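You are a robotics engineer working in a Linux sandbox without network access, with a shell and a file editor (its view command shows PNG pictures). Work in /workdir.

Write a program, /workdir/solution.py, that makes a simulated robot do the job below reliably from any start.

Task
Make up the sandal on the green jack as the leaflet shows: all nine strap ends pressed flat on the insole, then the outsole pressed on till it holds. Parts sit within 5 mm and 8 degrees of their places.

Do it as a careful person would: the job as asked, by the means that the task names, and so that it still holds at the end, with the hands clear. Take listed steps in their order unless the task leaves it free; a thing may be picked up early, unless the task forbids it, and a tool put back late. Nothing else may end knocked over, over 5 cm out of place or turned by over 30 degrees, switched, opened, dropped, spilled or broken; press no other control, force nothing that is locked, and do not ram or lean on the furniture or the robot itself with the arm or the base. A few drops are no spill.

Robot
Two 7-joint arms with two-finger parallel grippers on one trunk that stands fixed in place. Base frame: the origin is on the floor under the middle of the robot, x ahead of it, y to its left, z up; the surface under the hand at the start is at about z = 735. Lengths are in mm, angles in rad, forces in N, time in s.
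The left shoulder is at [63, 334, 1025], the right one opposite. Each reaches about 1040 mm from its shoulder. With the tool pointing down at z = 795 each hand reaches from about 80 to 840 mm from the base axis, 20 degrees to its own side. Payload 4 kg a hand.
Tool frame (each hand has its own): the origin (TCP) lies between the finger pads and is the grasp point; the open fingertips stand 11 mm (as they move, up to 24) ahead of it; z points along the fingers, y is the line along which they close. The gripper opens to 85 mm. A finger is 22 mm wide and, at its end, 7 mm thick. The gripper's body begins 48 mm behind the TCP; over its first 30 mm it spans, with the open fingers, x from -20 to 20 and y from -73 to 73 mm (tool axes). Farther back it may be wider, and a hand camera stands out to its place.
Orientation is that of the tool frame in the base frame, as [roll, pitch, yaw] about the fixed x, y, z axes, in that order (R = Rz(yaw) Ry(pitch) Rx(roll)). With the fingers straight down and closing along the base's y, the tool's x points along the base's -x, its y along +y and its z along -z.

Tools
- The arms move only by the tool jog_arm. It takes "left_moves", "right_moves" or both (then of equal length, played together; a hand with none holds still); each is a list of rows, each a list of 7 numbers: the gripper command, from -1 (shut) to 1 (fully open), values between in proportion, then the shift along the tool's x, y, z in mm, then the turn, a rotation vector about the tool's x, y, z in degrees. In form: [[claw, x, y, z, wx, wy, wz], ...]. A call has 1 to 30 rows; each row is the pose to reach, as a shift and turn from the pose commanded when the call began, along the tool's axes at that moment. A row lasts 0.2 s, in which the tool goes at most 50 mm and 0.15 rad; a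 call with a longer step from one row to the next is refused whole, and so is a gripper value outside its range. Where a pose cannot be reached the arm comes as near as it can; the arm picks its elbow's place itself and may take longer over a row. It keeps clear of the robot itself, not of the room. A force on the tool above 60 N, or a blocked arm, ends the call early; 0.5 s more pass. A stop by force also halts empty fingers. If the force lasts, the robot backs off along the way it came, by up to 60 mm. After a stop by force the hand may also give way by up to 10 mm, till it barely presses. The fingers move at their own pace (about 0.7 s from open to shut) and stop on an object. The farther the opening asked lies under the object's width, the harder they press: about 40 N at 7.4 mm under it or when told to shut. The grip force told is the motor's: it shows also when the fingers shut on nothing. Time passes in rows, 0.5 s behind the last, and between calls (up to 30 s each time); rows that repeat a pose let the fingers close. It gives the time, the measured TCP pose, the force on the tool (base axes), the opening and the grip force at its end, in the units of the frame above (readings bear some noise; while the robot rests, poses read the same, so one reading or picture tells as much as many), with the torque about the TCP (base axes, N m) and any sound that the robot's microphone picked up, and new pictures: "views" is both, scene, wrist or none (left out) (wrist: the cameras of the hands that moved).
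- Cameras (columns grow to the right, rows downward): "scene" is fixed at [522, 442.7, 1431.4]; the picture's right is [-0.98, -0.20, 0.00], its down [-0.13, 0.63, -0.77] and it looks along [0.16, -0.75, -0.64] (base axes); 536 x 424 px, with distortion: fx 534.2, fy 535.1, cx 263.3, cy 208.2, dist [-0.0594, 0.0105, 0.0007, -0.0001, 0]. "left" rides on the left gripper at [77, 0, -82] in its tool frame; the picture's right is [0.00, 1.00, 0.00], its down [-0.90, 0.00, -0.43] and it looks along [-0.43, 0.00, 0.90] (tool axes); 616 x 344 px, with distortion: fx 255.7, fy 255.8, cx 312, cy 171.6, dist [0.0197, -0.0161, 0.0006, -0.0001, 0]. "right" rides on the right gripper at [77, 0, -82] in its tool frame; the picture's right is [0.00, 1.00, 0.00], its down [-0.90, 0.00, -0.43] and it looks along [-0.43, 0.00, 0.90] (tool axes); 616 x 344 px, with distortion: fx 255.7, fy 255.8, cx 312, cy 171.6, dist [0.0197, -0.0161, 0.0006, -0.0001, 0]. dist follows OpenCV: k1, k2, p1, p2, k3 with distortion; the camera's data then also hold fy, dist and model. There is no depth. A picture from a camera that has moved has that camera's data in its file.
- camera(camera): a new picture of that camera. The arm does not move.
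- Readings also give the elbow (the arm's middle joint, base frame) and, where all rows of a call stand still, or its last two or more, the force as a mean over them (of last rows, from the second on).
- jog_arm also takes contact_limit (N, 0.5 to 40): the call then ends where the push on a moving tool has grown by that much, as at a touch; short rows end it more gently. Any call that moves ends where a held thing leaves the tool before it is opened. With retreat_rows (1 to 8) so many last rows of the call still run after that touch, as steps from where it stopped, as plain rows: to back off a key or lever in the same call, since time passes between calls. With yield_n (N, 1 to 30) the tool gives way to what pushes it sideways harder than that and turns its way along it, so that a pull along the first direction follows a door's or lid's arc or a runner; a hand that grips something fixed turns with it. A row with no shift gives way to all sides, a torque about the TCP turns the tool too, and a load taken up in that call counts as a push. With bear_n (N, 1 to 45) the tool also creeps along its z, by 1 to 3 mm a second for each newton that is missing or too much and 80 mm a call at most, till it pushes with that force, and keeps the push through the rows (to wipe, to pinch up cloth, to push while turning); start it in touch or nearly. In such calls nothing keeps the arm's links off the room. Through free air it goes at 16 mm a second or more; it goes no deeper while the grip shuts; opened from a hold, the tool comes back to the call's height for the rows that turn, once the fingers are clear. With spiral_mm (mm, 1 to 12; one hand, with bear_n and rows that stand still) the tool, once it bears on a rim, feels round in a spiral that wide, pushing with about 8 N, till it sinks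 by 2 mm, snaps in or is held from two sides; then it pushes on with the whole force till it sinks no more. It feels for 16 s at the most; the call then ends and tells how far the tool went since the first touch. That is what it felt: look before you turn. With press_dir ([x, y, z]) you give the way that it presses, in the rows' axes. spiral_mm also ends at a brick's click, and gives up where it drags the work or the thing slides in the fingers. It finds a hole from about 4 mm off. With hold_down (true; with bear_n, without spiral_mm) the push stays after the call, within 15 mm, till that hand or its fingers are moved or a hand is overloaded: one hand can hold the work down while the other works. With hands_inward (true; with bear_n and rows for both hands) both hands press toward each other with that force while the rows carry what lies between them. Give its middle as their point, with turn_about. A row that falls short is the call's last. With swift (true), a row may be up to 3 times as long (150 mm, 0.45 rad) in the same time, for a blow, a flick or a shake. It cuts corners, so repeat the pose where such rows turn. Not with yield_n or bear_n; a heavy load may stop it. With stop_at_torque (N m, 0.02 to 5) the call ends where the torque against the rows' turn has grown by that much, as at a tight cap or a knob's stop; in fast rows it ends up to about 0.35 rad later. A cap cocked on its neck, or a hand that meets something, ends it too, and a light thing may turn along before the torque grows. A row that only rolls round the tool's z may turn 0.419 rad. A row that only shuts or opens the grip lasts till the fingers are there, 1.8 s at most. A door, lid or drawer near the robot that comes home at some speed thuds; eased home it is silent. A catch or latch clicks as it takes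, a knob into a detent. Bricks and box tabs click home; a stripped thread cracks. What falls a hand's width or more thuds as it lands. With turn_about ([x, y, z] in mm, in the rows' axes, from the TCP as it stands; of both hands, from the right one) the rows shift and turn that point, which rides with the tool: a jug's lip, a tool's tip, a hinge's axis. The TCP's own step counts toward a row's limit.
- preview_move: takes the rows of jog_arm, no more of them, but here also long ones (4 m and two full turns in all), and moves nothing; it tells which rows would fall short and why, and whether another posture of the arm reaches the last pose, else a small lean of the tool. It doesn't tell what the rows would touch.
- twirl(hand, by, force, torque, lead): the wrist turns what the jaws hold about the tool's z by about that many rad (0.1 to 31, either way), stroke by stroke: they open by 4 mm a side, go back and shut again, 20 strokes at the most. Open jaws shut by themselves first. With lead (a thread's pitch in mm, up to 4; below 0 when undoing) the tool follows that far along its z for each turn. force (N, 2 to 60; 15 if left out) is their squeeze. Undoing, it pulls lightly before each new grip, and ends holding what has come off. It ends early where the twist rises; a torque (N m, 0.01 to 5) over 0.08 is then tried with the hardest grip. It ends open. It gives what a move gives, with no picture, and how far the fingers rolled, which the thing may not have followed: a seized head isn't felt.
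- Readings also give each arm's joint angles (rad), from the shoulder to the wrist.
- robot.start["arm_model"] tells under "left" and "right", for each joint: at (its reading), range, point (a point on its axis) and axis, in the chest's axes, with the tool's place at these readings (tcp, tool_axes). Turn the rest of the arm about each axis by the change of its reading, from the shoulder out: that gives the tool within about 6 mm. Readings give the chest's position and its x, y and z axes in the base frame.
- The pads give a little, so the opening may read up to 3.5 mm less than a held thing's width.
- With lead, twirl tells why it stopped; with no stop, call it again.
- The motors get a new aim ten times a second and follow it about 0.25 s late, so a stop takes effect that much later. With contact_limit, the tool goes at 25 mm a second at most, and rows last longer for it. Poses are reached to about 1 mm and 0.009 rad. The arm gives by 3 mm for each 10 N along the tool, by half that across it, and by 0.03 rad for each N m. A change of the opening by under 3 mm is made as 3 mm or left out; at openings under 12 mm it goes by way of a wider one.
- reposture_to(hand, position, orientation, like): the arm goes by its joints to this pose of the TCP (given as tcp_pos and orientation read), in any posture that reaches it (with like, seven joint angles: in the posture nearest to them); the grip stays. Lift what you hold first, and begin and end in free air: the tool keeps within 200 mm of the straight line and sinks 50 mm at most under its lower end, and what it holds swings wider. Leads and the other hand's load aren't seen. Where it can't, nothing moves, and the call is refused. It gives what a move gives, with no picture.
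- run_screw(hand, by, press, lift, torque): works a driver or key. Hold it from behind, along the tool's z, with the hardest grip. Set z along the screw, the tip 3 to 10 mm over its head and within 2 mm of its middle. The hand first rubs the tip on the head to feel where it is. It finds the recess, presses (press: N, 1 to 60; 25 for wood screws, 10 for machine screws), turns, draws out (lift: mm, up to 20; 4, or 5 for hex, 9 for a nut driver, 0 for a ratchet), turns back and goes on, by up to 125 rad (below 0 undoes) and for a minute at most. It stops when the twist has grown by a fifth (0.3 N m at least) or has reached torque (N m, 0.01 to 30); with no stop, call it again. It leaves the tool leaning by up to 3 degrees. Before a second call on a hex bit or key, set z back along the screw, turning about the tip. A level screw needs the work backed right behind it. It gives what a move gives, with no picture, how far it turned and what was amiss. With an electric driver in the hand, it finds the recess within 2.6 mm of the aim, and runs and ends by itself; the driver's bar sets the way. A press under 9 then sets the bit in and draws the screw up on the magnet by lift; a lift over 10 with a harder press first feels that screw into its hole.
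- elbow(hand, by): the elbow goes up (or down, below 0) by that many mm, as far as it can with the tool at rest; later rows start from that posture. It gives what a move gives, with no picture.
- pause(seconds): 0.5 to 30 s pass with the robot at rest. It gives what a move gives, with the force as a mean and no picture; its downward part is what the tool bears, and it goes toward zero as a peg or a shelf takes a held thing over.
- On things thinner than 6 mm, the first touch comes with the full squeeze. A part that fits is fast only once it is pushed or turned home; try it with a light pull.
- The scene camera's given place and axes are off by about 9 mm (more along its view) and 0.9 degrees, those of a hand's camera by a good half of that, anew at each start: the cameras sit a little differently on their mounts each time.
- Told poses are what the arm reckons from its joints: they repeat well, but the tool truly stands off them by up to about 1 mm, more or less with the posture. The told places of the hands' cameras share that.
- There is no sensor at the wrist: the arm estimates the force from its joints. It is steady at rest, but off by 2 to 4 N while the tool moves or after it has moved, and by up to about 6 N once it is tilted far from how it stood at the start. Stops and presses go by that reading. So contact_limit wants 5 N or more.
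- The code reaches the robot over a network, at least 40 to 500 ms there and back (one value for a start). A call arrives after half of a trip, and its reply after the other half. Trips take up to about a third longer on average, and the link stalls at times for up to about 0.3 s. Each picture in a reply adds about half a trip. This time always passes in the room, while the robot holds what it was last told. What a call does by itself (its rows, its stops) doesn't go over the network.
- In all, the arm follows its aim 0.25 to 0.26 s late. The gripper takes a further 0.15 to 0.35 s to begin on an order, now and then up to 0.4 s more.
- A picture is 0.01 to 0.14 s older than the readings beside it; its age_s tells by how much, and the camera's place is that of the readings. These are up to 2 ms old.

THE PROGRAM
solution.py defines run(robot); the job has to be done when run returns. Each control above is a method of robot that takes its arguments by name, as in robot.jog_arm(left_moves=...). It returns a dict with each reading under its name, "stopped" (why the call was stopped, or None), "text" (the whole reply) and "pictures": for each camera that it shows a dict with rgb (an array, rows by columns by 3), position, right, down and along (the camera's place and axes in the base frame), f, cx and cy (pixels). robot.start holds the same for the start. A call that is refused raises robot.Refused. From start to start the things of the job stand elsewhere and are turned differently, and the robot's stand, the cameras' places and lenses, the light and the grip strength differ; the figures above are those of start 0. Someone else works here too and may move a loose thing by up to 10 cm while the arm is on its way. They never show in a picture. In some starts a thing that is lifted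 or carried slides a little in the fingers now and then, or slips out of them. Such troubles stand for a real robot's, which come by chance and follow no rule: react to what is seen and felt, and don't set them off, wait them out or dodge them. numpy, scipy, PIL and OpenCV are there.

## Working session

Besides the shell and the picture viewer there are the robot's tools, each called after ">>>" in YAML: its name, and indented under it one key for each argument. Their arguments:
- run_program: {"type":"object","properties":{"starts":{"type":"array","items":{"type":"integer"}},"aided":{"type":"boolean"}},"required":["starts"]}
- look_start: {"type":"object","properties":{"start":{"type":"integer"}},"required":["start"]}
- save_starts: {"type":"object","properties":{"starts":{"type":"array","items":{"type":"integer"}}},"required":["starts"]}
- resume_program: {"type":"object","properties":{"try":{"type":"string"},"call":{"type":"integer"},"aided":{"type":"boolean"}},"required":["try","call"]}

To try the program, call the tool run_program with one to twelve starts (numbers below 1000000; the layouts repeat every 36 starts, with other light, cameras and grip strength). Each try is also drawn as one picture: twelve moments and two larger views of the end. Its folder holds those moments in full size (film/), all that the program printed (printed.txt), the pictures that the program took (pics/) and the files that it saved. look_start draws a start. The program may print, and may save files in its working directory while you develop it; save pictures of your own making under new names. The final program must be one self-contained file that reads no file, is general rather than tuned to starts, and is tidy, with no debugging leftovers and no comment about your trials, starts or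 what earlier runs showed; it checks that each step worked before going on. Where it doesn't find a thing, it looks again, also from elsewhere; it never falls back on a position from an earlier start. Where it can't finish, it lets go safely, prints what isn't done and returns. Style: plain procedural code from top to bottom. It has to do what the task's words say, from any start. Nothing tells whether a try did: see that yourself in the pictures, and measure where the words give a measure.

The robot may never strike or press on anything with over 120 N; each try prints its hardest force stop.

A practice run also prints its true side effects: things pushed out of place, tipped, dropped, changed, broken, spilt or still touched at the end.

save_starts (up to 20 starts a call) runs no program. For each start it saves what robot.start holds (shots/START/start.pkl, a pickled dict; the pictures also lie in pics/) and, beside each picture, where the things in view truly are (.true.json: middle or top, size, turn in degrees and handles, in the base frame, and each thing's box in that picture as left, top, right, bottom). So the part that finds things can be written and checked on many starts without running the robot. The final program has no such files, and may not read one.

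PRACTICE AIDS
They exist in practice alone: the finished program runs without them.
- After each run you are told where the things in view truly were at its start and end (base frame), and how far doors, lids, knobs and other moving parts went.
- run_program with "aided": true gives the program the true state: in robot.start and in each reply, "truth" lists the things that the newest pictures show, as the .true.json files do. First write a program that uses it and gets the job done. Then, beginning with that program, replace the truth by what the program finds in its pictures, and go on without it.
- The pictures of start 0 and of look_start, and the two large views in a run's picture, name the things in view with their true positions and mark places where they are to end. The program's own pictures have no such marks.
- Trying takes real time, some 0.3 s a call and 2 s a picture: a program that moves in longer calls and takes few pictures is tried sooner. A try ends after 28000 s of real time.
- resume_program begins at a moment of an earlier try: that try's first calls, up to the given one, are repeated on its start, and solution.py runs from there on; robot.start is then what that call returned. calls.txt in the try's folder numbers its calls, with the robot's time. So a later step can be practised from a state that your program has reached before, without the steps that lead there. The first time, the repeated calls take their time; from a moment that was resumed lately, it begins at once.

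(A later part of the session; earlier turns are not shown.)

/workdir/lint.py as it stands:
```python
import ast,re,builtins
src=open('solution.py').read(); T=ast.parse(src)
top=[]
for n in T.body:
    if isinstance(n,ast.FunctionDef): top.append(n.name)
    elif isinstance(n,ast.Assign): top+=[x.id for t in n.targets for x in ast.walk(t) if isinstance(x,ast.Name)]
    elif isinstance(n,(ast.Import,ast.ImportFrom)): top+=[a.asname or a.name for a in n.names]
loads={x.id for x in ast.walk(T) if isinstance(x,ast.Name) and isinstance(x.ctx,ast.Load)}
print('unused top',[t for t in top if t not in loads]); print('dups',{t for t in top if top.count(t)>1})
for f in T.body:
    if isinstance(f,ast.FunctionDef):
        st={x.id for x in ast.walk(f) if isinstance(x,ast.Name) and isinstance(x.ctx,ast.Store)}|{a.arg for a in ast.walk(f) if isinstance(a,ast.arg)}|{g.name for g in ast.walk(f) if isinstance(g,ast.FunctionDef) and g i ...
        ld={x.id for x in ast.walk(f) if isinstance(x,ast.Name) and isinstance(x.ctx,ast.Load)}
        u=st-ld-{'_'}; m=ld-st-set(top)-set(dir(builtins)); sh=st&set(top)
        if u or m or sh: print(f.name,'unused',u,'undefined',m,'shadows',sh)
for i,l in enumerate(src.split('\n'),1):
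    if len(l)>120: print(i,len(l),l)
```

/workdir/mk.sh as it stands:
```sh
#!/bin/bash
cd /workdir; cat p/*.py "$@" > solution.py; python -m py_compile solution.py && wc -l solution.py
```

```bash
cd /workdir && cat p/d_move.py p/e_plan.py p/f_find.py
```

```text
# ------------------------------------------------------------------------------ moving

WRIST, ARM_REACH = 309.0, 715.0  # from the wrist to the TCP, and from the shoulder to the wrist
CLEAR = TABLE + 150  # all that moves above this height passes over the work
PARKED = {"left": pointing_down((340, 510, 1030), 180), "right": pointing_down((340, -510, 1030), 180)}


def tool(hand):
    return frame(world["reading"][hand + "_tcp_pos"], np.degrees(world["reading"][hand + "_orientation"]))


def gap_of(hand):
    return world["reading"][hand + "_finger_gap"]


def joints(hand):
    return np.array(world["reading"][hand + "_joint angles"])


def shoulder(hand):
    return np.add(world["arm"][hand]["point"][1], world["chest"])


def arm_chain(hand, angles):
    """For each set of joint angles the tool's pose, and a point and the direction of each axis."""
    model = world["arm"][hand]
    turn, shift, points, axes = np.tile(np.eye(3), (len(angles), 1, 1)), world["chest"], [], []
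    for point, axis, change in zip(model["point"], unit(np.array(model["axis"])), (angles - model["at"]).T):
        points.append(turn @ point + shift)
        axes.append(turn @ axis)
        turn = turn @ Rotation.from_rotvec(np.outer(change, axis)).as_matrix()
        shift = points[-1] - turn @ point
    poses = np.tile(np.eye(4), (len(angles), 1, 1))
    poses[:, :3, 3] = turn @ model["tcp"] + shift
    poses[:, :3, :3] = turn @ Rotation.from_matrix(np.transpose(model["tool_axes"])).as_matrix()
    return poses, np.stack(points, 1), np.stack(axes, 1)


def wrist_offset(hand, poses):
    return poses[..., :3, 3] - WRIST * poses[..., :3, 2] - shoulder(hand)


def solve_arm(hand, poses):
    """Joint angles for each pose, with the elbow up, and by how much they miss it."""
    poses, model = np.reshape(poses, (-1, 4, 4)), world["arm"][hand]
    low, high = np.array(model["range"])[:6].T
    wrist = wrist_offset(hand, poses)
    angles = np.tile([0, 0.6, 0, 1.4, 0, 1.0, 0], (len(poses), 1))
    angles[:, 0] = np.arctan2(wrist[:, 1], wrist[:, 0]) * model["axis"][0][2]
    reached, _, axes = arm_chain(hand, angles)
    roll = Rotation.from_matrix((inv(reached) @ poses)[:, :3, :3]).as_quat()
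    angles[:, 6] = 2 * np.arctan2(roll[:, 2], roll[:, 3]) * np.sign((axes[:, 6] * reached[:, :3, 2]).sum(1))
    for damping, easing in [(400, 0.15)] * 35 + [(25, 0)] * 15:
        reached, points, axes = arm_chain(hand, angles)
        miss = np.c_[poses[:, :3, 3] - reached[:, :3, 3], 300 * np.radians(turn_of(poses @ inv(reached)))]
        columns = np.concatenate([np.cross(axes, reached[:, None, :3, 3] - points), 300 * axes], 2)
        jacobian = columns.transpose(0, 2, 1)
        ease = -easing * (angles * [0, 0, 1, 0, 0.3, 0, 0])[..., None]
        rest = miss[..., None] - jacobian @ ease
        step = ease + columns @ np.linalg.solve(jacobian @ columns + damping * np.eye(6), rest)
        angles += step[..., 0] * np.minimum(1, 0.3 / (abs(step).max(1) + 1e-9))
        angles[:, :6] = np.clip(angles[:, :6], low + [0.1, 0.1, 0.1, 0.2, 0.1, 0.1], high - 0.1)
    angles[:, 6] = (angles[:, 6] + np.pi) % (2 * np.pi) - np.pi
    return angles, norm(miss, axis=1)


def strain(hand, poses):
    """How awkward each pose is for the arm: 0 at ease, infinite out of reach."""
    poses = np.array(poses)
    stretch = norm(wrist_offset(hand, poses), axis=-1)
    near, cost = stretch < ARM_REACH + 12, np.full(stretch.shape, np.inf)
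    if near.any():
        angles, miss = solve_arm(hand, poses[near])
        across = -np.sign(shoulder(hand)[1]) * poses[near][:, 1, 3]
        over = np.c_[(stretch[near] - ARM_REACH + 15) / 15, (abs(angles[:, 5:]) - (1.75, 2.4)) / 0.15,
                     (across - 240) / 50]
        cost[near] = np.where(miss < 1, np.square(np.maximum(over, 0)).sum(1), np.inf)
    return cost


def hand_hull(gap):
    wrist = [circle(0, 0, z, 39, 30)[:, :3] for z in range(-98, -300, -8)]
    return np.vstack([box_hull(box, 6) for box in finger_boxes(gap)] + [box_hull(box, 9) for box in HAND_BOXES] + wrist)


def burden(hand):
    """Points of the hand, of what it holds and of the room that this may sag into, in the tool frame."""
    hull = hand_hull(gap_of(hand))
    if hand not in world["held"]:
        return hull
    name, hold = world["held"][hand]
    return np.vstack([hull, carry(hold, world["shapes"][name]["hull"] - (0, 0, 30))])


def aloft(hand, pose, hull):
    """The pose raised till the hull is clear of the work, and drawn in till the arm reaches it."""
    pose = raised(pose, max(0, CLEAR - carry(pose, hull)[:, 2].min()))
    wrist = wrist_offset(hand, pose)
    excess = norm(wrist[:2]) - np.sqrt(max(ARM_REACH ** 2 - wrist[2] ** 2, 0))
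    return frame((*(-unit(wrist[:2]) * max(0, excess)), 0)) @ pose


def between(a, b, step):
    turn = turn_of(inv(a) @ b)
    n = int(max(norm(b[:3, 3] - a[:3, 3]) / step, norm(turn) / 7.5)) + 1
    return [frame((b[:3, 3] - a[:3, 3]) * k / n) @ a @ twist((0, 0, 0), turn * k / n) for k in range(1, n + 1)]


def move(hand, *way, step=40, gap=None, hold=0, **options):
    """Goes straight through the poses, at most step mm a row, and stays for hold rows.
    Tells whether it got through without a stop."""
    if gap is not None:
        world["grip"][hand] = float(np.clip(gap / 42.5 - 1, -1, 1))
    origin = tool(hand)
    way = [origin, *(way or [origin])]
    path = [pose for a, b in zip(way, way[1:]) for pose in between(a, b, step)] + [way[-1]] * hold
    for first in range(0, len(path), 30):
        steps = inv(origin) @ np.array(path[first:first + 30])
        rows = np.c_[np.full(len(steps), world["grip"][hand]), steps[:, :3, 3], turn_of(steps)]
        world["reading"] = world["robot"].jog_arm(**{hand + "_moves": rows.tolist()}, **options)
        if world["reading"]["stopped"]:
            return False
        origin = origin @ steps[-1]
    return True


def settle(hand, goal, **options):
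    """Takes out what is left between the tool and the goal. Tells whether it is there."""
    for _ in range(3):
        distance, angle = apart(tool(hand), goal)
        if distance < 0.6 and angle < 0.4 or distance > 40 or not move(hand, goal, step=10, hold=1, **options):
            break
    distance, angle = apart(tool(hand), goal)
    return distance < 2.5 and angle < 2


def travel(hand, goal, gap=None):
    """Goes up, across above the work and down to the goal, turning as the joints would.
    Tells whether it got through without a stop."""
    hull, here = burden(hand), tool(hand)
    first, last = aloft(hand, here, hull), aloft(hand, goal, hull)
    change = solve_arm(hand, goal)[0][0] - joints(hand)
    shares = np.linspace(0, 1, 2 + int(max(abs(change).max() / 0.3, apart(first, last)[0] / 110)))[1:-1, None]
    way = arm_chain(hand, joints(hand) + shares * change)[0] if len(shares) else np.zeros((0, 4, 4))
    way[:, :3, 3] = first[:3, 3] + shares * (last[:3, 3] - first[:3, 3])
    if apart(here, first)[0] > 2 and not move(hand, first):
        return False
    down = [goal] if apart(last, goal)[0] > 0.1 else []
    return move(hand, *[aloft(hand, pose, hull) for pose in way], last, *down, gap=gap, hold=3)


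def park(hand):
    if apart(tool(hand), PARKED[hand])[0] > 30 and not travel(hand, PARKED[hand]):
        raise RuntimeError(f"the {hand} arm was stopped on its way aside")


def unwind(hand):
    """Where the upper arm has tipped over backward, the shoulder winds toward its end. This undoes that."""
    if joints(hand)[1] < -0.15:
        park(hand)
        position, orientation = [world["reading"][hand + key] for key in ("_tcp_pos", "_orientation")]
        like = solve_arm(hand, tool(hand))[0][0].tolist()
        world["reading"] = world["robot"].reposture_to(hand=hand, position=position, orientation=orientation, like=like)


def other(hand):
    return HANDS[hand == "left"]


def leaning(hand, pose, point, angle):
    """The pose leant about a point toward the hand's shoulder."""
    axis = unit(np.cross((0, 0, 1), shoulder(hand) - point))
    return twist(point, axis * angle) @ frame(-np.array(point)) @ pose


def snap(hand):
    return make_view(hand, world["robot"].camera(camera=hand)["pictures"][hand], gap_of(hand))


def look(hand, target, distance, angles=(0, 0, 0)):
    """A view of the target with the open hand: from above, or swung round it by the angles."""
    aim = frame(target, angles) @ frame((0, 0, distance), (0, -8, 180)) @ frame(angles=(180, 0, 90))
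    hull = hand_hull(85)
    poses = [leaning(hand, aim @ inv(world["mount"][hand]), target, angle) for angle in range(0, 46, 5)]
    poses = [aloft(hand, pose, hull) for pose in poses]
    unwind(hand)
    if not travel(hand, poses[(strain(hand, poses) + np.arange(len(poses))).argmin()], gap=85):
        raise RuntimeError(f"the {hand} arm was stopped on its way to look")
    return snap(hand)


# ---------------------------------------------------------------------------- planning
# A grasp tells the tool's pose in a part's frame as it is taken, and as it is held once the pads have turned
# the part straight; also the openings on the way in and out, the widest one of a sound hold, and how awkward it is.
# A plan is a grasp with the hand that makes it and the seat that the part goes to.

SOLES = ("insole", "outsole")
ORDER = ("upper", "last", *SOLES)
SEATS = {"upper": frame((6.9, -2.0, 84.4)), "last": frame((5.8, 0, 81.5)),
         "insole": frame((5.8, 0, 115.2)), "outsole": frame((5.8, 0, 125.5))}  # on the jack
PIN, LEAFLET = (-25, 0, 0), 218  # the jack's pin, and how far behind the jack the leaflet leans back
# Width between the pads, and the openings on the way in, to let go, and to hold.
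JAWS = {"upper": (14.2, 25, 25, 0), "last": (45.9, 64, 56, 0), "insole": (43.5, 60, 54, 0), "outsole": (46, 74, 74, 40)}
TIP_EDGE = (-11, 0, fingertip(0))  # the shut fingertips' edge that is lowest when the hand leans


def flattened(pose):
    return frame((*pose[:2, 3], 0), (0, 0, np.degrees(np.arctan2(pose[1, 0], pose[0, 0]))))


def upside_down(pose):
    return pose[2, 2] < -0.5


def seat_of(name):
    """Where a part belongs. The insole turns with the upper about the pin, and the outsole goes where the
    insole is. Both go midway between the heel straps, whose tips barely admit the outsole's filler."""
    jack = world["poses"]["jack"]
    seat = jack @ SEATS[name]
    if name not in SOLES:
        return seat
    if name == "insole":
        yaw = np.clip(turn_of(inv(jack) @ world["poses"]["upper"])[2], -4, 4)
        seat = jack @ frame(PIN, (0, 0, yaw)) @ inv(frame(PIN)) @ SEATS[name]
    else:
        seat = raised(flattened(world["poses"]["insole"]), seat[2, 3])
    straps = carry(inv(seat) @ world["poses"]["upper"], [strap_axes(strap)[0] for strap in STRAPS[7:]])
    return seat @ frame((0, np.clip(straps[:, 1].mean(), -2, 2), 0))


def side_grasp(x, y, z, width, angles, flip):
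    """The tool across a part's width, with the point (x, y, z) midway between the pads' lowest corners."""
    roll, pitch, yaw = angles
    pose = frame(angles=(roll, 0, yaw)) @ frame(angles=(0, pitch, 0)) @ pointing_down((0, 0, 0), 180 + flip)
    pad = carry(pose, box_fill(-11, 11, -0.7, 0.7, fingertip(width) - 12, fingertip(width) + 0.7))
    low = pad[pad[:, 2] < pad[:, 2].min() + 6]
    return frame((x - low[:, 0].mean(), y - low[:, 1].mean(), z - low[:, 2].min())) @ pose


def righting_grasps(name):
    """Grasps round the heel of a last or an upper that has fallen over: each with its roll, the fingertips'
    y and z, and the width there. Taken askew, the last rolls a little between the pads."""
    square, askew = [(180, 1.3, 2, 55)], []
    if name == "last":
        square = [(90, 4, 0, 63), (-90, -5.5, 0, 63), (180, -1, 22, 48)]
        askew = [[(46 * side, -0.8, z, 60), (28 * side, -0.8, 15, 52)] for side in (-1, 1) for z in (4.5, 7)]
    for sections, pitch, flip in product([*zip(square, square), *askew], range(-60, 61, 15), (0, 180)):
        taken, held = [frame((-30, y, z), (roll, 0, 0)) @ side_grasp(0, 0, 0, width, (0, pitch, 0), flip)
                       for roll, y, z, width in sections]
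        opening = sections[0][3] + 12
        yield dict(taken=taken, held=held, opening=opening, release=opening, widest=sections[1][3] + 5,
                   cost=7 + (pitch / 30) ** 2 + flip / 120)


def grasps(name):
    width, opening, release = JAWS[name][:3]
    usual = dict(opening=opening, release=release, widest=release - 5)
    if name not in SOLES:
        yield from righting_grasps(name)
    if name == "upper":  # by the two edges of a heel strap
        for (strap, side), tilt, flip in product(zip(STRAPS[7:], (-1, 1)), range(0, 131, 10), (0, 180)):
            pose = frame((*strap[:2], 18), (-tilt * side, 0, 0)) @ pointing_down((0, 0, 17), 90 * side + flip)
            yield dict(usual, taken=pose, held=pose, cost=abs(tilt - 30) / 20 + flip / 120)
        return
    rolls = [0] if name == "last" else range(-6, 7, 3)
    yaws = {"last": [0], "insole": range(-30, 31, 6), "outsole": range(-18, 19, 6)}[name]
    for roll, pitch, yaw, flip in product(rolls, range(-50, 41, 10), yaws, (0, 180)):
        askew, straight = abs(yaw) > 6, np.clip(yaw, -6, 6)
        x, y, z = {"last": (-48, -1.5, 13 - 0.08 * abs(pitch)),
                   "insole": (-48 + 4 * askew, -1.3, -3.2 - 0.38 * abs(roll) - 0.04 * abs(pitch) - 2.5 * askew),
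                   "outsole": (-22, -0.6 - 0.25 * straight, -5.5 + 0.35 * abs(roll))}[name]
        taken = side_grasp(x + 0.45 * abs(yaw - straight), y, z, width, (roll, pitch, yaw), flip)
        held = side_grasp(x, y, z, width, (roll, pitch, straight), flip)
        for face in [frame(), frame((0, -2, 0), (180, 0, 0))][:1 + (name in SOLES)]:
            yield dict(usual, taken=face @ taken, held=face @ held, opening=min(85, opening + 0.45 * abs(yaw)),
                       cost=(roll / 3) ** 2 + ((pitch + 10) / 25) ** 2 + (yaw / 11) ** 2 + flip / 120)


def drawn_off(pose, distance):
    """The tool's pose drawn off what is between its jaws, as nearly upward as the jaws allow."""
    return frame(distance * unit((0, 0, 1) - pose[2, 1] * pose[:3, 1])) @ pose


def clearance(points, things):
    least = ROOM
    for shape, pose in things:
        cells = (carry(inv(pose), points) + 0.5 - shape["corner"]).astype(int)
        index = np.ravel_multi_index(cells.T, shape["grid"].shape, mode="clip")
        least = min(least, shape["distance"].ravel()[index].min())
    return least


def things_but(*names):
    """The jack and the parts that have been seen, as (shape, pose)."""
    return [(world["shapes"][name], pose) for name, pose in world["poses"].items() if name not in names]


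def risk(name, pose, grasp, opening):
    """How near the hand comes to other things as it takes or leaves a part at a pose."""
    hull = hand_hull(opening)
    points = np.vstack([carry(drawn_off(pose @ grasp, back), hull) for back in (0, 12, 25, 45)])
    room = min(clearance(points, things_but(name)), 2 + clearance(points, [(world["shapes"][name], pose)]))
    if room < 2.5 or points[:, 2].min() < TABLE - 1:
        return np.inf
    beyond = (carry(inv(world["poses"]["jack"]), points) @ (1, 0, -0.3)).max() - LEAFLET
    return (max(0, 7 - room) / 2.5) ** 2 + max(0, beyond / 5) ** 2


def easiest(plans):
    return min(plans, key=lambda plan: plan["cost"])


def plan_for(name, seat, favoured=None):
    """The plan that brings a part from where it is to a seat with most ease; without a hand
    where there is none. Grasps like those that have failed count as harder."""
    pose, ways, options = world["poses"][name], world["grasps"][name], []
    taken, held = [np.array([way[key] for way in ways]) for key in ("taken", "held")]
    costs = np.array([way["cost"] for way in ways])
    for failed in world["failed"][name]:
        costs += 3 * np.exp(-norm(turn_of(inv(failed) @ taken), axis=1) / 20)
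    stations = np.stack([pose @ taken, raised(pose, 45) @ taken, seat @ held, raised(seat, 60) @ held], 1)
    downward = np.flatnonzero(stations[:, :, 2, 2].max(1) < -0.1)
    for hand in HANDS:
        totals = costs[downward] + strain(hand, stations[downward]).max(1) - 2 * (hand == favoured)
        options += [(cost, hand, k) for k, cost in zip(downward, totals)]
    best = dict(cost=np.inf, hand=None)
    for cost, hand, k in sorted(options):
        if cost >= best["cost"]:
            break
        cost += risk(name, pose, taken[k], ways[k]["opening"])
        if cost < best["cost"]:
            cost += risk(name, seat, held[k], ways[k]["release"])
        best = easiest([best, dict(ways[k], cost=cost, hand=hand, seat=seat)])
    return best


def hand_for(name):
    return plan_for(name, world["poses"]["jack"] @ SEATS[name])["hand"] or HANDS[int(world["poses"][name][1, 3] < -50)]


def presser(points):
    """A hand that reaches the points with its shut fingers leaning toward its shoulder, and
    its pose when the fingertips' edge is at the origin."""
    options = []
    for hand, lean in product(HANDS, (15, 22, 30, 38)):
        x, y, _ = np.mean(points, 0) - shoulder(hand)
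        pose = frame(angles=(0, -lean, np.degrees(np.arctan2(y, x)))) @ pointing_down((0, 0, 0), 180)
        pose = pose @ frame(np.negative(TIP_EDGE))
        cost = strain(hand, [frame(point) @ pose for point in points]).max()
        options.append((cost + lean / 8 + np.hypot(x, y) / 200, hand, pose))
    return min(options, key=lambda option: option[0])[1:]


# ----------------------------------------------------------------------------- finding

AREA = (660, -100), (330, 440)  # the middle of the table's part that is searched, and how far round it
# The agreement that makes a best match count. From CERTAIN times that, no other is looked for.
SURE, CERTAIN = {"jack": 0.4, "upper": 0.35, "last": 0.42, "insole": 0.44, "outsole": 0.48}, 1.45
# How things may lie: roll, pitch, and the height of their lowest point over the table.
LIES = {"jack": [(0, 0, 0)],
        "upper": [(0, 0, 1), (0, 0, 13), (-66, 4, 2), (-45, 15, 2), (-24, 28, 2), (0, 32, 2), (0, 16, 2),
                  (24, 28, 2), (45, 22, 2), (64, 10, 2), *product(range(90, 271, 30), (-15, 15), [2]), (180, 0, 0)],
        "last": [(0, 0, 20), (0, 35, 0), *product((0, 38, -38, 57, -57, 76, -76, 95, -95, 180), (-16, -2, 14), [0])],
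        "insole": [(0, 0, 12), *product((0, 180), (0, -12, 12), [0]), *product((-18, 18, -162, 162), [0], [0])],
        "outsole": [*product((0, 180), (0, -12, 12), [0]), *product((-18, 18, -162, 162), [0], [0])]}


def lies_of(name):
    turns = [(frame(angles=(roll, pitch, 0)), height) for roll, pitch, height in LIES[name]]
    return [raised(turn, TABLE + height - 1 - carry(turn, world["shapes"][name]["hull"])[:, 2].min())
            for turn, height in turns]


def survey(count):
    """Views of the whole table. Each survey looks from other places than the one before."""
    shift, roll = [(0, 0), (50, 12), (-50, -12)][count % 3]
    views = []
    for hand, outer, inner in (("right", -400, -160), ("left", 200, -40)):
        park(other(hand))
        for x, y in [(x, outer) for x in (490, 650, 810)] + [(x, inner) for x in (810, 650, 490)]:
            views.append(look(hand, (x, y + shift, TABLE), 380, (roll, 0, 0)))
    return views


def best_of(matches):
    return max(matches, key=lambda match: match[0])


def doubted(name, match):
    """Other soles on the table look much like these from below, so such a match counts for less."""
    score, pose = match
    return score ** 2 if name in SOLES and upside_down(pose) else score, pose


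def search(name, views, middle, reach, cell, lies):
    """The best match of a thing in the views, with its agreement."""
    shape, found = world["shapes"][name], []
    for pose in hunt(shape, views, lies, middle, reach, cell, 6 + 2 * len(lies)):
        near = sorted(views, key=lambda view: -unit(project(view, pose[:3, 3])[1])[2])[:4]
        if name == "jack":
            found.append(refine(shape, pose, near, LEVEL, COARSE, shift=8))
        else:
            found.append(doubted(name, refine(shape, pose, near, FREE, FINE)))
    return best_of(found)


def find_jack():
    """Finds the jack, sets both hand cameras right on it, and finds the parts roughly."""
    for count in range(3):
        views = survey(count)
        own = {hand: [view for view in views if view["hand"] == hand] for hand in HANDS}
        for hand in HANDS:
            calibrate_roughly(hand, own[hand])
        rough, jacks, scores = search("jack", views, *AREA, 3, lies_of("jack"))[1], {}, []
        for hand in HANDS:
            park(other(hand))
            close = [look(hand, carry(rough, (0, 0, 40)), 235, angles)
                     for angles in ((0, 0, 0), (0, -25, -80), (0, -25, 80), (0, -20, 0))]
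            jacks[hand] = calibrate(hand, rough, close, blend(close + own[hand]))
            scores.append(agreement(world["shapes"]["jack"], [jacks[hand]] * len(close), close))
        if min(scores) > SURE["jack"] and apart(*jacks.values())[0] < 5:
            world.update(jack=jacks, survey=views)
            world["poses"]["jack"] = jacks["right"]
            for name in ORDER:
                world["poses"][name] = search(name, views, *AREA, 3, lies_of(name))[1]
            return
    raise RuntimeError("the jack was not found")


def bare_place(views, things, size):
    """The plainest patch of table top of a size (x, y) that is in easy reach and away from the things."""
    points = np.stack(np.meshgrid(np.arange(270, 860, 3), np.arange(-400, 400, 3), [TABLE]), -1)[:, :, 0]
    clutter, votes = 0.3, 0.3
    for view in views:
        pixels = project(view, points)[0]
        edges = norm(edge_field(sample(view["tone"], pixels), 0.5), axis=2)
        free = cv2.erode(sample(open_pixels(view), pixels, cv2.INTER_NEAREST), np.ones((5, 5), np.uint8))
        clutter = clutter + free * (edges + 1 - colour_share(view, "wood", pixels))
        votes = votes + free
    clutter = np.pad((clutter / votes)[2:-2, 2:-2], 2, constant_values=3)
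    cost = cv2.blur(clutter ** 4, (size[0] // 3, size[1] // 3)).clip(0) ** 0.25
    cost += (norm(points[..., :2] - (550, 0), axis=2) / 900) ** 2
    for _, pose in things:
        cost += np.maximum(0, 1 - norm(points[..., :2] - pose[:2, 3], axis=2) / 180)
    return frame(points.reshape(-1, 3)[cost.argmin()])


def see_with(hand):
    """Shifts all that has been seen to where this hand's camera sees it."""
    change = world["jack"][hand] @ inv(world["poses"]["jack"])
    world["poses"] = {name: change @ pose for name, pose in world["poses"].items()}


def close_views(hand, pose, distance=235, swing=0):
    park(other(hand))
    return [look(hand, pose[:3, 3], distance, (roll, 0, swing)) for roll in (-25, 25, 0)]


def grounded(name, pose):
    """A sole that is seen at the table's own height lies level on it."""
    height = TABLE - world["shapes"][name]["hull"][:, 2].min()
    level = raised(flattened(pose), height) @ frame(angles=(180 * upside_down(pose), 0, 0))
    return level if name in SOLES and pose[2, 3] < height + 2.5 else pose


def measure(name, pose, views):
    """A thing's pose near a guess, with its agreement."""
    shape, others = world["shapes"][name], things_but(name)
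    return best_of([doubted(name, refine(shape, pose, views, FREE, reaches, others)) for reaches in (FINE, COARSE)])


def locate(name, hand):
    """Measures a part from close by. Where it is not at its last known place, looks round
    that place, and then over the whole table. Returns the views that showed it."""
    for count, swing in enumerate((0, 0, 35, -35, 0), 1):
        see_with(hand)
        guess = world["poses"][name]
        views = close_views(hand, guess, swing=swing)
        score, pose = measure(name, guess, views)
        if score < CERTAIN * SURE[name]:
            found = search(name, views, guess[:2, 3], (130, 130), 2, lies_of(name) + [frame((0, 0, guess[2, 3]))])[1]
            score, pose = best_of([(score, pose), measure(name, found, views)])
        if score > SURE[name] and apart(pose, guess)[0] < 40:
            world["poses"][name] = grounded(name, pose)
            return views
        if score < SURE[name]:
            score, pose = best_of([(score, pose), search(name, survey(count), *AREA, 3, lies_of(name))])
        if score > 0.7 * SURE[name] and apart(pose, guess)[0] > 10:
            world["poses"][name] = pose
            hand = hand_for(name)
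    raise RuntimeError(f"the {name} was not found")
```

```bash
cd /workdir && cat p/g_place.py p/h_press.py p/i_run.py; cat resume.py; cat lg.sh g.sh
```

```text
# ---------------------------------------------------------------------------- placing

# How far a part may be off its seat over the pin: lengthwise, sideways, in height, and in angle.
FITS = {"upper": (2.7, 2.5, 2.5, 4.0), "last": (2.3, 2.3, 2.0, 3.5),
        "insole": (1.6, 1.1, 2.5, 3.0), "outsole": (2.5, 0.6, 3.5, 4.0)}
# How freely one picture may correct the way a part sits in the hand.
IN_HAND = {"upper": FREE, "last": (8, 1, 1, 0.3, 2, 1), "insole": (8, 1, 1, 1, 2, 2), "outsole": (8, 2, 0.5, 0.1, 2, 3)}
DETOUR = 7  # how awkward it counts to set a part down on the way


def seated(name, allowance):
    error = inv(seat_of(name)) @ world["poses"][name]
    off = np.r_[abs(carry(error, PIN) - PIN), norm(turn_of(error))]
    return all(off < np.multiply(FITS[name], allowance))


def follow_upper(views):
    """Measures the upper anew: it has a little play on the last."""
    level = raised(flattened(world["poses"]["upper"]), seat_of("upper")[2, 3])
    world["poses"]["upper"] = refine(world["shapes"]["upper"], level, views, (3, 3, 1, 0.5, 0.5, 2), COARSE[2:],
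                                     things_but("upper"))[1]


def let_go(hand, opening):
    world["held"].pop(hand, None)
    move(hand, gap=opening, hold=4)
    move(hand, drawn_off(tool(hand), 45), step=12)


def holding(hand):
    return gap_of(hand) > 0.5 * JAWS[world["held"][hand][0]][0] and world["reading"][hand + "_grasp_force"] > 2


def grip(name, grasp):
    """Shuts the hand on a part, if it is still seen in its place. Tells whether it is held."""
    hand, shape, pose = grasp["hand"], world["shapes"][name], world["poses"][name]
    park(other(hand))
    if not travel(hand, drawn_off(pose @ grasp["taken"], 45), gap=grasp["opening"]):
        return False
    score, pose = refine(shape, pose, [snap(hand)], (1, 1, 0.5, 0.1, 0.1, 0.3), COARSE, things_but(name))
    if score < 0.7 * SURE[name]:
        return False
    goal = grounded(name, pose) @ grasp["taken"]
    settle(hand, drawn_off(goal, 30))
    for _ in range(2):
        if move(hand, goal, step=5, hold=1, contact_limit=7):
            break
    if apart(tool(hand), goal)[0] < 4:
        if not move(hand, gap=JAWS[name][3], hold=5):
            move(hand, hold=3)
        world["held"][hand] = name, inv(grasp["held"]) @ grasp["taken"] @ inv(tool(hand)) @ pose
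        if holding(hand) and gap_of(hand) < grasp["release"] - 5:
            return True
    let_go(hand, grasp["opening"])
    return False


def slips(shape, pose, view, others):
    """The poses that suit the view best, of those into which a held part may have slid or swung."""
    pads, across, up = carry(view["tool"], (0, 0, 15)), view["tool"][:3, 1], pose[:3, 2]
    sinks = (0, 5, 10) if np.ptp(shape["hull"][:, 2]) > 30 else [0]
    edges = edges_seen(shape, pose, eye_of(view)[:3, 3], others)
    edges, field, found = edges[::1 + len(edges) // 150], edge_field(view["tone"], 2.5), []
    for along, sink, swing, yaw in product(range(-15, 16, 3), sinks, range(-28, 29, 4), range(-21, 22, 3)):
        shift = along * np.cross(across, up) - sink * up
        guess = twist(pads + shift, swing * across + yaw * up) @ frame(-pads) @ pose
        _, pixels, normals = edge_pixels(view, carry(guess, edges))
        if len(pixels):
            score = (sample(field, pixels) * doubled(normals)).sum() / (len(pixels) + 30)
            found.append((score * (1 - norm((along, sink, swing, yaw)) / 150), guess))
    return [guess for _, guess in sorted(found, key=lambda match: -match[0])[:12]]


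def look_at_held(hand):
    """Measures how the part sits between the fingers. Tells whether it was seen there."""
    name, hold = world["held"][hand]
    if not holding(hand):
        return False
    squeezed = name == "outsole" and gap_of(hand) < 56
    shape = outsole_shape(gap_of(hand) / 60) if squeezed else world["shapes"][name]
    shape = dict(shape, spots=np.zeros((0, 3)))  # at a slant, glare hides the colour
    view, others = snap(hand), things_but(name)

    def match(guess):
        return refine(shape, guess, [view], IN_HAND[name], (8, 8, 6, 4, 3, 2, 2, 1.5), others)

    score, pose = best_of([match(tool(hand) @ hold @ frame((x, 0, 0))) for x in ((0, -7, 7) if name in SOLES else [0])])
    guesses = slips(shape, tool(hand) @ hold, view, others) if score < 1.2 * SURE[name] else []
    score, pose = best_of([(score, pose), *[slip for slip in map(match, guesses) if slip[0] > score + 0.15]])
    if score > 0.6 * SURE[name]:
        world["held"][hand] = name, inv(tool(hand)) @ pose
    return score > 0.6 * SURE[name]


def hover(hand, pose):
    """Carries the held part to above the work, over a pose of the tool. Tells whether it is seen in the hand there."""
    return travel(hand, aloft(hand, pose, burden(hand))) and look_at_held(hand)


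def lift(hand, grasp):
    """Lifts the held part off its place. Tells whether it has settled between the pads."""
    name = world["held"][hand][0]
    sound = move(hand, raised(tool(hand), 30), step=8) and gap_of(hand) < grasp["widest"]
    if not sound and apart(grasp["taken"], grasp["held"])[1] > 10:
        world["failed"][name].append(grasp["taken"])
    return sound and (hover(hand, tool(hand)) or holding(hand))


def lay(hand, seat):
    """Sets the held part down on a seat. Tells whether it got there."""
    name = world["held"][hand][0]

    def over(height):
        return raised(seat, height) @ inv(world["held"][hand][1])

    for _ in range(3):
        goal = over(35)
        if not hover(hand, goal):
            return False
        if max(apart(goal, over(35))) < 6:
            break
    for attempt in range(3):
        if tool(hand)[2, 3] > over(65)[2, 3]:
            move(hand, over(65), step=25)
        move(hand, over(35), step=10, hold=1, contact_limit=8)
        if not look_at_held(hand):
            return False
        settle(hand, over(32), contact_limit=8)
        move(hand, over(8), step=5, contact_limit=6 + 2 * attempt)
        if name == "outsole" and look_at_held(hand):  # the foam may shift as it springs back
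            settle(hand, over(8), contact_limit=8)
        if apart(tool(hand), over(8))[0] < 3:
            move(hand, over(-4), step=2, contact_limit=5)
        elif name == "last" and attempt:
            move(hand, hold=10, bear_n=10, spiral_mm=4, press_dir=(-tool(hand)[2, :3]).tolist())
        if tool(hand)[2, 3] < over(4.5)[2, 3]:
            world["poses"][name] = seat
            return True
        move(hand, raised(tool(hand), 30), step=10)
    return False


def put_back(hand):
    """Sets what the hand still holds down where it was taken from. What it has lost is looked for under it."""
    name, hold = world["held"][hand]
    move(hand, hold=4)
    back = world["poses"][name] @ inv(hold)
    if not holding(hand):
        world["poses"][name] = frame((*(tool(hand) - back)[:2, 3], 0)) @ world["poses"][name]
    elif travel(hand, raised(back, 30)):
        move(hand, raised(back, -10), step=3, contact_limit=6)
    let_go(hand, max(JAWS[name][1], gap_of(hand) + 10))


def slide(hand, seat):
    """Slides the held part onto its seat without lifting it."""
    name = world["held"][hand][0]
    look_at_held(hand)
    pose = tool(hand) @ world["held"][hand][1]
    goal = pose @ flattened(inv(pose) @ seat) @ inv(world["held"][hand][1])
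    move(hand, goal, step=1.5, hold=2, contact_limit=12)
    settle(hand, goal, contact_limit=8)
    world["poses"][name] = tool(hand) @ world["held"][hand][1]


def touch(point):
    """Sets the shut fingertips of a hand down on a point. Returns that hand."""
    hand, stance = presser([point + (0, 0, 30)])
    park(other(hand))
    pose = frame(point) @ stance
    travel(hand, raised(pose, 20), gap=0)
    settle(hand, raised(pose, 10))
    move(hand, raised(pose, -8), step=2, contact_limit=5)
    return hand


def drag(name):
    """Draws a sole under the fingertips off what it leans on, or away from what it lies next to."""
    pose = world["poses"][name]
    offsets = pose[:3, 3] - np.vstack([carry(where, shape["hull"]) for shape, where in things_but(name)])
    away = unit((offsets / norm(offsets, axis=1, keepdims=True) ** 6).sum(0))
    way = unit((away + 10 * pose[:3, 2] * np.sign(pose[2, 2])) * (1, 1, 0))
    hand = touch(pose[:3, 3] + 8 * way + (0, 0, 15))
    press = dict(bear_n=7, press_dir=(-tool(hand)[2, :3]).tolist())
    move(hand, hold=10, **press)
    move(hand, frame(35 * way) @ tool(hand), step=2, **press)
    move(hand, raised(tool(hand), 40), step=10)
    world["poses"][name] = frame(35 * way) @ pose
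    world["failed"][name].clear()


def stopover(name, favoured):
    """The plan that sets a part on the bare table, to take it anew there: upright, or else as it lies.
    One that is upside down is first laid where a low hand has room behind its heel. As that hand
    cannot turn it all the way, it then sets it on its toe, to tip over from there."""
    pose = world["poses"][name]
    turns, yaws = [frame(), inv(flattened(pose)) @ pose], range(0, 360, 60)
    spot = bare_place(world["survey"], things_but(name), (132, 360) if upside_down(pose) else (210, 132))
    if upside_down(pose):
        turns[0], yaws = frame(angles=(0, 60, 0)), (-90, -70, 70, 90)
        if norm(pose[:2, 3] - spot[:2, 3]) > 50:
            turns.reverse()
    for turn in turns:
        lie = raised(turn, 4 - carry(turn, world["shapes"][name]["hull"])[:, 2].min())
        plan = easiest([plan_for(name, spot @ frame(angles=(0, 0, yaw)) @ lie, favoured) for yaw in yaws])
        if plan["hand"]:
            break
    return dict(plan, cost=plan["cost"] + DETOUR)


def carry_out(name, plan):
    hand, error = plan["hand"], inv(plan["seat"]) @ world["poses"][name]
    if not grip(name, plan):
        world["failed"][name].append(plan["taken"])
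    elif name == "insole" and norm(error[:3, 3]) < 15 and abs(error[2, 3]) < 3 and norm(turn_of(error)[:2]) < 3.5:
        slide(hand, plan["seat"])
        let_go(hand, plan["release"])
    elif lift(hand, plan) and lay(hand, plan["seat"]):
        world["failed"][name].clear()
        let_go(hand, plan["release"])
    else:
        put_back(hand)


def bring(name, plan, hand):
    """Carries a plan out, if it is for the hand that has just seen the part. A sole that cannot be
    gripped where it lies is dragged aside instead. Returns the hand that is to look next."""
    barred = len(world["failed"][name]) > 2 and world["poses"][name][2, 3] < TABLE + 90
    if name in SOLES and (barred or not plan["hand"]):
        drag(name)
    elif not plan["hand"]:
        raise RuntimeError(f"the {name} lies where no hand can take it")
    elif plan["hand"] == hand:
        carry_out(name, plan)
    return plan["hand"] or hand


def place(name, hand):
    """Brings a part to its seat, and again till it is seen to sit there. Returns the hand that did it."""
    for attempt in range(12):
        views = locate(name, hand)
        hand = views[0]["hand"]
        if name == "insole" and seated(name, 5):
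            follow_upper(views)
        if seated(name, 1 + min(attempt, 8) / 10):
            if name == "last":
                world["poses"]["upper"] = measure("upper", world["poses"]["upper"], views)[1]
            return hand
        plan = plan_for(name, seat_of(name), hand)
        if plan["cost"] > DETOUR:
            plan = easiest([plan, stopover(name, hand)])
        hand = bring(name, plan, hand)
    raise RuntimeError(f"the {name} does not sit on its seat")


def free_sole(name):
    """Lays a sole within easy reach first, where the work on the jack would bar the way to it."""
    hand = None
    for _ in range(8):
        now = world["poses"]
        world["poses"] = dict(now, upper=seat_of("upper"), last=seat_of("last"))
        later = plan_for(name, raised(now["jack"] @ SEATS[name], 20 * (name == "outsole")))
        world["poses"] = now
        plan = later if later["cost"] < DETOUR else easiest([later, stopover(name, hand)])
        if plan is later:
            return
        hand = locate(name, bring(name, plan, hand))[0]["hand"]


# ---------------------------------------------------------------------------- pressing

def fold(hand, stance, strap, height):
    """Sweeps a strap's end inward with the fingertips and presses it down to a height over its fold."""
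    upper, (hinge, out, across) = world["poses"]["upper"], strap_axes(strap)
    out, across = upper[:3, :3] @ out, upper[:3, :3] @ across
    height -= np.interp(hinge[0], (20, 60), (0, 2))  # the last gives a little toward the toe
    hinge = carry(upper, hinge) - 3 * across * (across @ stance[:3, 0])
    tips = carry(stance, hand_hull(0))
    start = (tips[tips[:, 2] < 15] @ -out).max() + 14

    def at(outward, up):
        return frame(hinge + outward * out + (0, 0, up)) @ stance

    return (move(hand, at(start, 24), step=25) and move(hand, at(start, 6), step=8, hold=1)
            and move(hand, at(-8.5, 6), step=5) and move(hand, at(-8.5, height), step=2, hold=3)
            and move(hand, at(-8.5, 24), step=10))


def lies_flat(strap, views):
    """Whether a strap's end covers the insole's yellow rim, and shows its edges there."""
    upper = world["poses"]["upper"]
    spots = carry(upper, strap_axes(strap)[0] + np.outer((0.65, 0.75), strap_end(strap, True)))
    yellow = np.hstack([colours_at(view, "yellow", spots) for view in views])
    flat, standing = [sum(edge_hits(view, carry(upper, end_edges(strap, way))).sum() for view in views)
                      for way in (True, False)]
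    return len(yellow) > 0 and yellow.mean() < 0.4 and flat > 0.7 * standing


def fold_ends():
    """Folds eight ends and then the ninth. Those that spring back are pressed again, deeper."""
    hand, stance = presser([carry(world["poses"]["upper"], strap_axes(strap)[0]) + (20, 0, 24) for strap in STRAPS])
    see_with(hand)
    heights, folded = {strap: [0.5, -1.5, -4, -7] for strap in STRAPS}, []
    while True:
        views = close_views(hand, raised(world["poses"]["upper"], FOLD_Z), 190)
        world["shapes"]["upper"] = upper_shape(folded)
        follow_upper(views)
        folded = [strap for strap in STRAPS if lies_flat(strap, views)]
        if folded == STRAPS:
            world["shapes"]["upper"] = upper_shape(folded)
            return hand
        travel(hand, frame(carry(world["poses"]["upper"], (0, 0, FOLD_Z + 35))) @ stance, gap=0)
        for strap in [strap for strap in STRAPS[:8] if strap not in folded] or STRAPS[8:]:
            if not (heights[strap] and fold(hand, stance, strap, heights[strap].pop(0))):
                raise RuntimeError(f"strap end {STRAPS.index(strap) + 1} does not stay flat")
            folded.append(strap)


def press_outsole():
    """Bears on the outsole's cross. The arm gives way outward, so the push aims a little inward."""
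    cross = carry(world["poses"]["outsole"], (-12, 0, 7))
    hand = touch(cross)
    push = unit(0.3 * unit((shoulder(hand) - cross) * (1, 1, 0)) - (0, 0, 1))
    move(hand, hold=29, bear_n=45, press_dir=(push @ tool(hand)[:3, :3]).tolist())
    move(hand, frame(-55 * push) @ tool(hand), step=10)


def upper_rose(before, after):
    """Whether the upper has moved up between two views from one place."""
    pose = world["poses"]["upper"]
    edges = edges_seen(world["shapes"]["upper"], pose, eye_of(before)[:3, 3], things_but("upper"))[:, :3]
    points = np.vstack([carry(raised(pose, z), edges[edges[:, 2] < VAMP_TOP]) for z in range(-3, 4)])
    old, new = [view["tone"] - cv2.GaussianBlur(view["tone"], (0, 0), 3) for view in (before, after)]
    old = sample(old, project(before, points)[0])
    stayed, rose = [abs(sample(new, project(after, points + (0, 0, rise))[0]) - old).sum() for rise in (0, 5)]
    return stayed > 0.55 * rose


def outsole_holds(hand):
    """Lifts the outsole a little, while the other hand's camera sees whether the upper comes along."""
    for _ in range(3):
        locate("outsole", hand)
        plan = plan_for("outsole", world["poses"]["outsole"], hand)
        hand = plan["hand"] or other(hand)
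        if plan["hand"] and grip("outsole", plan):
            break
    else:
        raise RuntimeError("the outsole could not be gripped to try whether it holds")
    rest, watcher = tool(hand), other(hand)
    before = look(watcher, world["poses"]["upper"][:3, 3], 300, (55 if watcher == "right" else -55, 0, 0))
    move(hand, raised(rest, 7), step=2, hold=3)
    holds = upper_rose(before, snap(watcher))
    move(hand, raised(rest, -1), step=2, hold=1, contact_limit=8)
    let_go(hand, plan["release"])
    park(watcher)
    return holds


def take_outsole_off(hand):
    for _ in range(6):
        hand = locate("outsole", hand)[0]["hand"]
        if apart(world["poses"]["outsole"], seat_of("outsole"))[0] > 90:
            return
        hand = bring("outsole", stopover("outsole", hand), hand)
    raise RuntimeError("the outsole does not hold and could not be taken off again")


def bond():
    """Lays the outsole on and presses it. Tells whether it holds; if not, it is taken off again."""
    hand = hand_for("outsole")
    follow_upper(locate("insole", hand))
    hand = place("outsole", hand)
    distance, angle = apart(flattened(world["poses"]["outsole"]), flattened(seat_of("last")))
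    if distance < 4.2 and angle < 6:  # as it takes, the outsole draws the insole along
        press_outsole()
        if outsole_holds(hand):
            return True
    take_outsole_off(hand)
    return False


# ----------------------------------------------------------------------------- the job

def begin(robot):
    start = robot.start
    world.update(robot=robot, reading=start, arm=start["arm_model"], chest=np.array(start["chest position"]),
                 grip=dict.fromkeys(HANDS, 1.0), held={}, poses={}, mount_error={}, gains={},
                 grasps={name: list(grasps(name)) for name in ORDER}, failed={name: [] for name in ORDER})
    world["mount"] = {hand: inv(tool(hand)) @ camera_pose(start["pictures"][hand]) for hand in HANDS}
    world["shapes"] = dict(jack=jack_shape(), upper=upper_shape(), last=last_shape(), insole=insole_shape(),
                           outsole=outsole_shape())


def clear_off():
    for hand in list(world["held"]):
        put_back(hand)
    for hand in HANDS:
        park(hand)


def run(robot):
    begin(robot)
    to_do = ["upper on the jack", "last on the pin", "insole on the last", "strap ends flat", "outsole pressed on"]
    try:
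        find_jack()
        for name in SOLES:
            free_sole(name)
        for name in ("upper", "last", "insole"):
            place(name, hand_for(name))
            to_do.pop(0)
        for _ in range(6):
            hand = fold_ends()
            to_do = to_do[-1:]
            place("insole", hand)
            if bond():
                print("The sandal is made up.")
                break
        else:
            raise RuntimeError("the outsole does not hold")
    except (RuntimeError, robot.Refused) as trouble:
        print(f"Stopped: {trouble}. Not done: {', '.join(to_do)}.")
    try:
        clear_off()
    except (RuntimeError, robot.Refused) as trouble:
        print(f"The hands could not be taken away: {trouble}.")
import sys,pickle,glob,base64,zlib
r,n=sys.argv[1],int(sys.argv[2])
C=pickle.load(open(glob.glob(f'runs/{r}*/calls.pkl')[0],'rb'))
e=[e for e in C if 'pics' in e and e['n']<=n][-1]; W=e['world']
W['arm']=pickle.load(open('shots/0/start.pkl','rb'))['arm_model']
for c in C:
    if c['n']<=n:
        for h in('left','right'):
            if h+'_moves' in c['kw']: W['grip'][h]=c['kw'][h+'_moves'][-1][0]
print(f'''
import base64
def begin(robot):
    world.update(pickle.loads(base64.b64decode({base64.b64encode(pickle.dumps(W))!r})))
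    world.update(robot=robot, reading=robot.start, chest=np.array([0,0,1024.8])); LOG['n']={n}
    world["shapes"] = dict(jack=jack_shape(), upper=upper_shape(), last=last_shape(), insole=insole_shape(), outsole=outsole_shape())
    world.update(grasps={{name: list(grasps(name)) for name in ORDER}}, failed={{name: [] for name in ORDER}})
    world["reading"]=robot.pause(seconds=.5)
''')
#!/bin/bash
# short log: only the unusual
for d in /workdir/runs/$1_start*; do echo "== $(basename $d) $(cat $d/printed.txt | tail -1 | cut -c1-120)"; python3 - $d <<'P'
import sys,re
L=open(sys.argv[1]+'/log.txt').read().split('\n')
out=[]
for l in L:
    w=l.split()
    if len(w)<3: continue
    k=w[2]
    if k=='grip': out.append(f"{w[0]}:{w[3][0]}{w[4][0]}{'+' if w[5]=='True' else '-FAIL'}")
    elif k=='held':
        if w[3]!='True' or float(w[4])<.45: out.append(f"held{w[3][0]}{w[4]}")
    elif k=='lay' and w[3]=='False': out.append('LAYFAIL')
    elif k in('slid','DRAG','TUMBLE','PUT','stopover','WRONG','REFUSED','hook'): out.append(k)
    elif k=='fold': out.append(f'f{w[3]}@{w[4]}')
    elif k=='HOLDS': out.append('HOLDS'+w[3])
    elif k=='measure' and float(w[4])<.3: out.append(f'{w[0]}:low-{w[3][0]}')
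    elif 'stop:' in l and 'force on the tool changed' not in l and 'stop:  sound' not in l: out.append(f"{w[0]}:STOP({l.split('): ')[1][:24] if '): ' in l else l})")
    elif k=='END': out.append(re.sub(r'\s+',' ',re.sub(r'\[(0\.2|None|, )*\]','',l.split('cpu')[0])))
print(' '.join(out))
P
done
#!/bin/bash
./f.sh $1 ${2:-0} ${3:-9999} | grep -v -e ' search ' -e presser -e ' lay True' | sed 's/\[125.0[0-9., ]*\]//; s/\[\(0.[12]\|None\)\(, \(0.[12]\|None\)\)*\]//' | cut -c1-165
```

```bash
cd /workdir && export OMP_NUM_THREADS=1 OPENBLAS_NUM_THREADS=1 && ./mk.sh && python lint.py; ./mk.sh hook.py
```

```text
1554 solution.py
unused top ['run']
dups set()
run unused set() undefined {'trouble'} shadows set()
1643 solution.py
```

>>> run_program:
  starts: [3024,3028]
  aided: true

```text
start 3024: the program ran to its end; ended at 847 s after 466 calls; force stops 0; side effects: none; picture: runs/050_start3024/film.png
truly, at the start (base frame, mm): moulded upper middle [567.0, -36.0, 769.0], turned -157.0 degrees; drilled last middle [536.0, -341.0, 786.0], turned -38.0 degrees; cemented insole middle [759.0, -328.0, 749.0], turned -123.0 degrees; filled outsole middle [824.0, -131.0, 742.0], turned 102.0 degrees; peg block middle [517.0, -327.0, 753.0], turned -38.0 degrees; left footbed middle [593.0, -507.0, 750.0], turned -6.0 degrees; rib rest middle [593.0, -507.0, 741.0], turned -6.0 degrees; fifth strap end middle [503.0, -45.0, 810.0], turned to 125.0 degrees (shut 0.0, open 125.0); sixth strap end middle [517.0, -24.0, 810.0], turned to 125.0 degrees (shut 0.0, open 125.0); fourth strap end middle [500.0, -75.0, 810.0], turned to 125.0 degrees (shut 0.0, open 125.0); seventh strap end middle [538.0, -10.0, 810.0], turned to 125.0 degrees (shut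 0.0, open 125.0); third strap end middle [527.0, -90.0, 810.0], turned to 125.0 degrees (shut 0.0, open 125.0); left tread sole middle [583.0, -607.0, 742.0], turned -6.0 degrees; second strap end middle [551.0, -84.0, 810.0], turned to 125.0 degrees (shut 0.0, open 125.0); left toe strap middle [722.0, -516.0, 759.0], turned -6.0 degrees; eighth strap end middle [580.0, 2.0, 811.0], turned to 125.0 degrees (shut 0.0, open 125.0)
truly, at the end (base frame, mm): moulded upper middle [660.0, -214.0, 819.0], turned -7.0 degrees; drilled last middle [659.0, -211.0, 816.0], turned -6.0 degrees; cemented insole middle [659.0, -211.0, 850.0], turned -7.0 degrees; filled outsole middle [659.0, -211.0, 860.0], turned -6.0 degrees; left footbed middle [593.0, -507.0, 750.0], turned -6.0 degrees; peg block middle [517.0, -327.0, 753.0], turned -38.0 degrees; rib rest middle [593.0, -507.0, 741.0], turned -6.0 degrees; left tread sole middle [583.0, -607.0, 742.0], turned -6.0 degrees
truly, parts that move: fifth strap end turns from 0 (shut) to 125 (open) degrees: 125 at the start, -1.1 to 125 on the way, 0.2 at the end; sixth strap end turns from 0 (shut) to 125 (open) degrees: 125 at the start, -0.8 to 125 on the way, 0.2 at the end; fourth strap end turns from 0 (shut) to 125 (open) degrees: 125 at the start, -0.8 to 125 on the way, 0.2 at the end; seventh strap end turns from 0 (shut) to 125 (open) degrees: 125 at the start, -0.9 to 125 on the way, 0.2 at the end; third strap end turns from 0 (shut) to 125 (open) degrees: 125 at the start, -0.5 to 125 on the way, 0.2 at the end; second strap end turns from 0 (shut) to 125 (open) degrees: 125 at the start, -0.6 to 125 on the way, 0.2 at the end; eighth strap end turns from 0 (shut) to 125 (open) degrees: 125 at the start,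 -1.1 to 125 on the way, 0.2 at the end; first strap end turns from 0 (shut) to 125 (open) degrees: 125 at the start, -0.6 to 125 on the way, 0.2 at the end
The sandal is made up.

start 3028: the program ran to its end; ended at 697 s after 367 calls; force stops 0; side effects: none; picture: runs/050_start3028/film.png
truly, at the start (base frame, mm): moulded upper middle [540.0, -59.0, 770.0], turned 27.0 degrees; drilled last middle [577.0, -268.0, 786.0], turned 33.0 degrees; cemented insole middle [753.0, -289.0, 749.0], turned -68.0 degrees; filled outsole middle [821.0, -36.0, 742.0], turned 105.0 degrees; ninth strap end middle [534.0, -45.0, 827.0], turned to 125.0 degrees (shut 0.0, open 125.0); first strap end middle [560.0, -26.0, 811.0], turned to 125.0 degrees (shut 0.0, open 125.0); second strap end middle [579.0, -17.0, 800.0], turned to 125.0 degrees (shut 0.0, open 125.0); third strap end middle [599.0, -10.0, 787.0], turned to 125.0 degrees (shut 0.0, open 125.0); eighth strap end middle [551.0, -103.0, 806.0], turned to 125.0 degrees (shut 0.0, open 125.0); toe rest middle [560.0, 3.0, 753.0], turned 0.0 degrees; seventh strap end middle [586.0, -89.0, 783.0], turned to 124.7 degrees (shut 0.0, open 125.0); fourth strap end middle [621.0, -25.0, 770.0], turned to 125.0 degrees (shut 0.0, open 125.0); sixth strap end middle [604.0, -75.0, 773.0], turned to 125.0 degrees (shut 0.0, open 125.0); fifth strap end middle [617.0, -54.0, 768.0], turned to 125.0 degrees (shut 0.0, open 125.0); peg block middle [558.0, -281.0, 753.0], turned 33.0 degrees; polishing cloth middle [615.0, 316.0, 755.0], its own corners [[590.0, 433.0, 738.0], [613.0, 333.0, 736.0], [708.0, 211.0, 736.0], [567.0, 354.0, 748.0]], 20% lying open
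truly, at the end (base frame, mm): moulded upper middle [672.0, -125.0, 819.0], turned 1.0 degrees; drilled last middle [670.0, -122.0, 816.0], turned 1.0 degrees; filled outsole middle [670.0, -122.0, 860.0], turned 2.0 degrees; left tread sole middle [644.0, -523.0, 742.0], turned 1.0 degrees; peg block middle [558.0, -281.0, 753.0], turned 33.0 degrees; left footbed middle [642.0, -423.0, 750.0], turned 1.0 degrees; rib rest middle [641.0, -423.0, 741.0], turned 1.0 degrees; polishing cloth middle [615.0, 316.0, 755.0], its own corners [[590.0, 433.0, 738.0], [613.0, 333.0, 736.0], [708.0, 211.0, 736.0], [567.0, 354.0, 748.0]], 20% lying open
truly, parts that move: ninth strap end turns from 0 (shut) to 125 (open) degrees: 125 at the start, -0.3 to 125.1 on the way, 0.2 at the end; first strap end turns from 0 (shut) to 125 (open) degrees: 125 at the start, 0 to 125 on the way, 0.2 at the end; second strap end turns from 0 (shut) to 125 (open) degrees: 125 at the start, -0 to 125 on the way, 0.2 at the end; third strap end turns from 0 (shut) to 125 (open) degrees: 125 at the start, -0.4 to 125 on the way, 0.2 at the end; eighth strap end turns from 0 (shut) to 125 (open) degrees: 125 at the start, -0.4 to 125 on the way, 0.2 at the end; seventh strap end turns from 0 (shut) to 125 (open) degrees: 124.7 at the start, 0.1 to 124.7 on the way, 0.2 at the end; fourth strap end turns from 0 (shut) to 125 (open) degrees: 125 at the start, -0.5 to 125 on the way, 0.2 at the end; sixth strap end turns from 0 (shut) to 125 (open) degrees: 125 at the start, -0.4 to 125 on the way, 0.2 at the end
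The sandal is made up.
```

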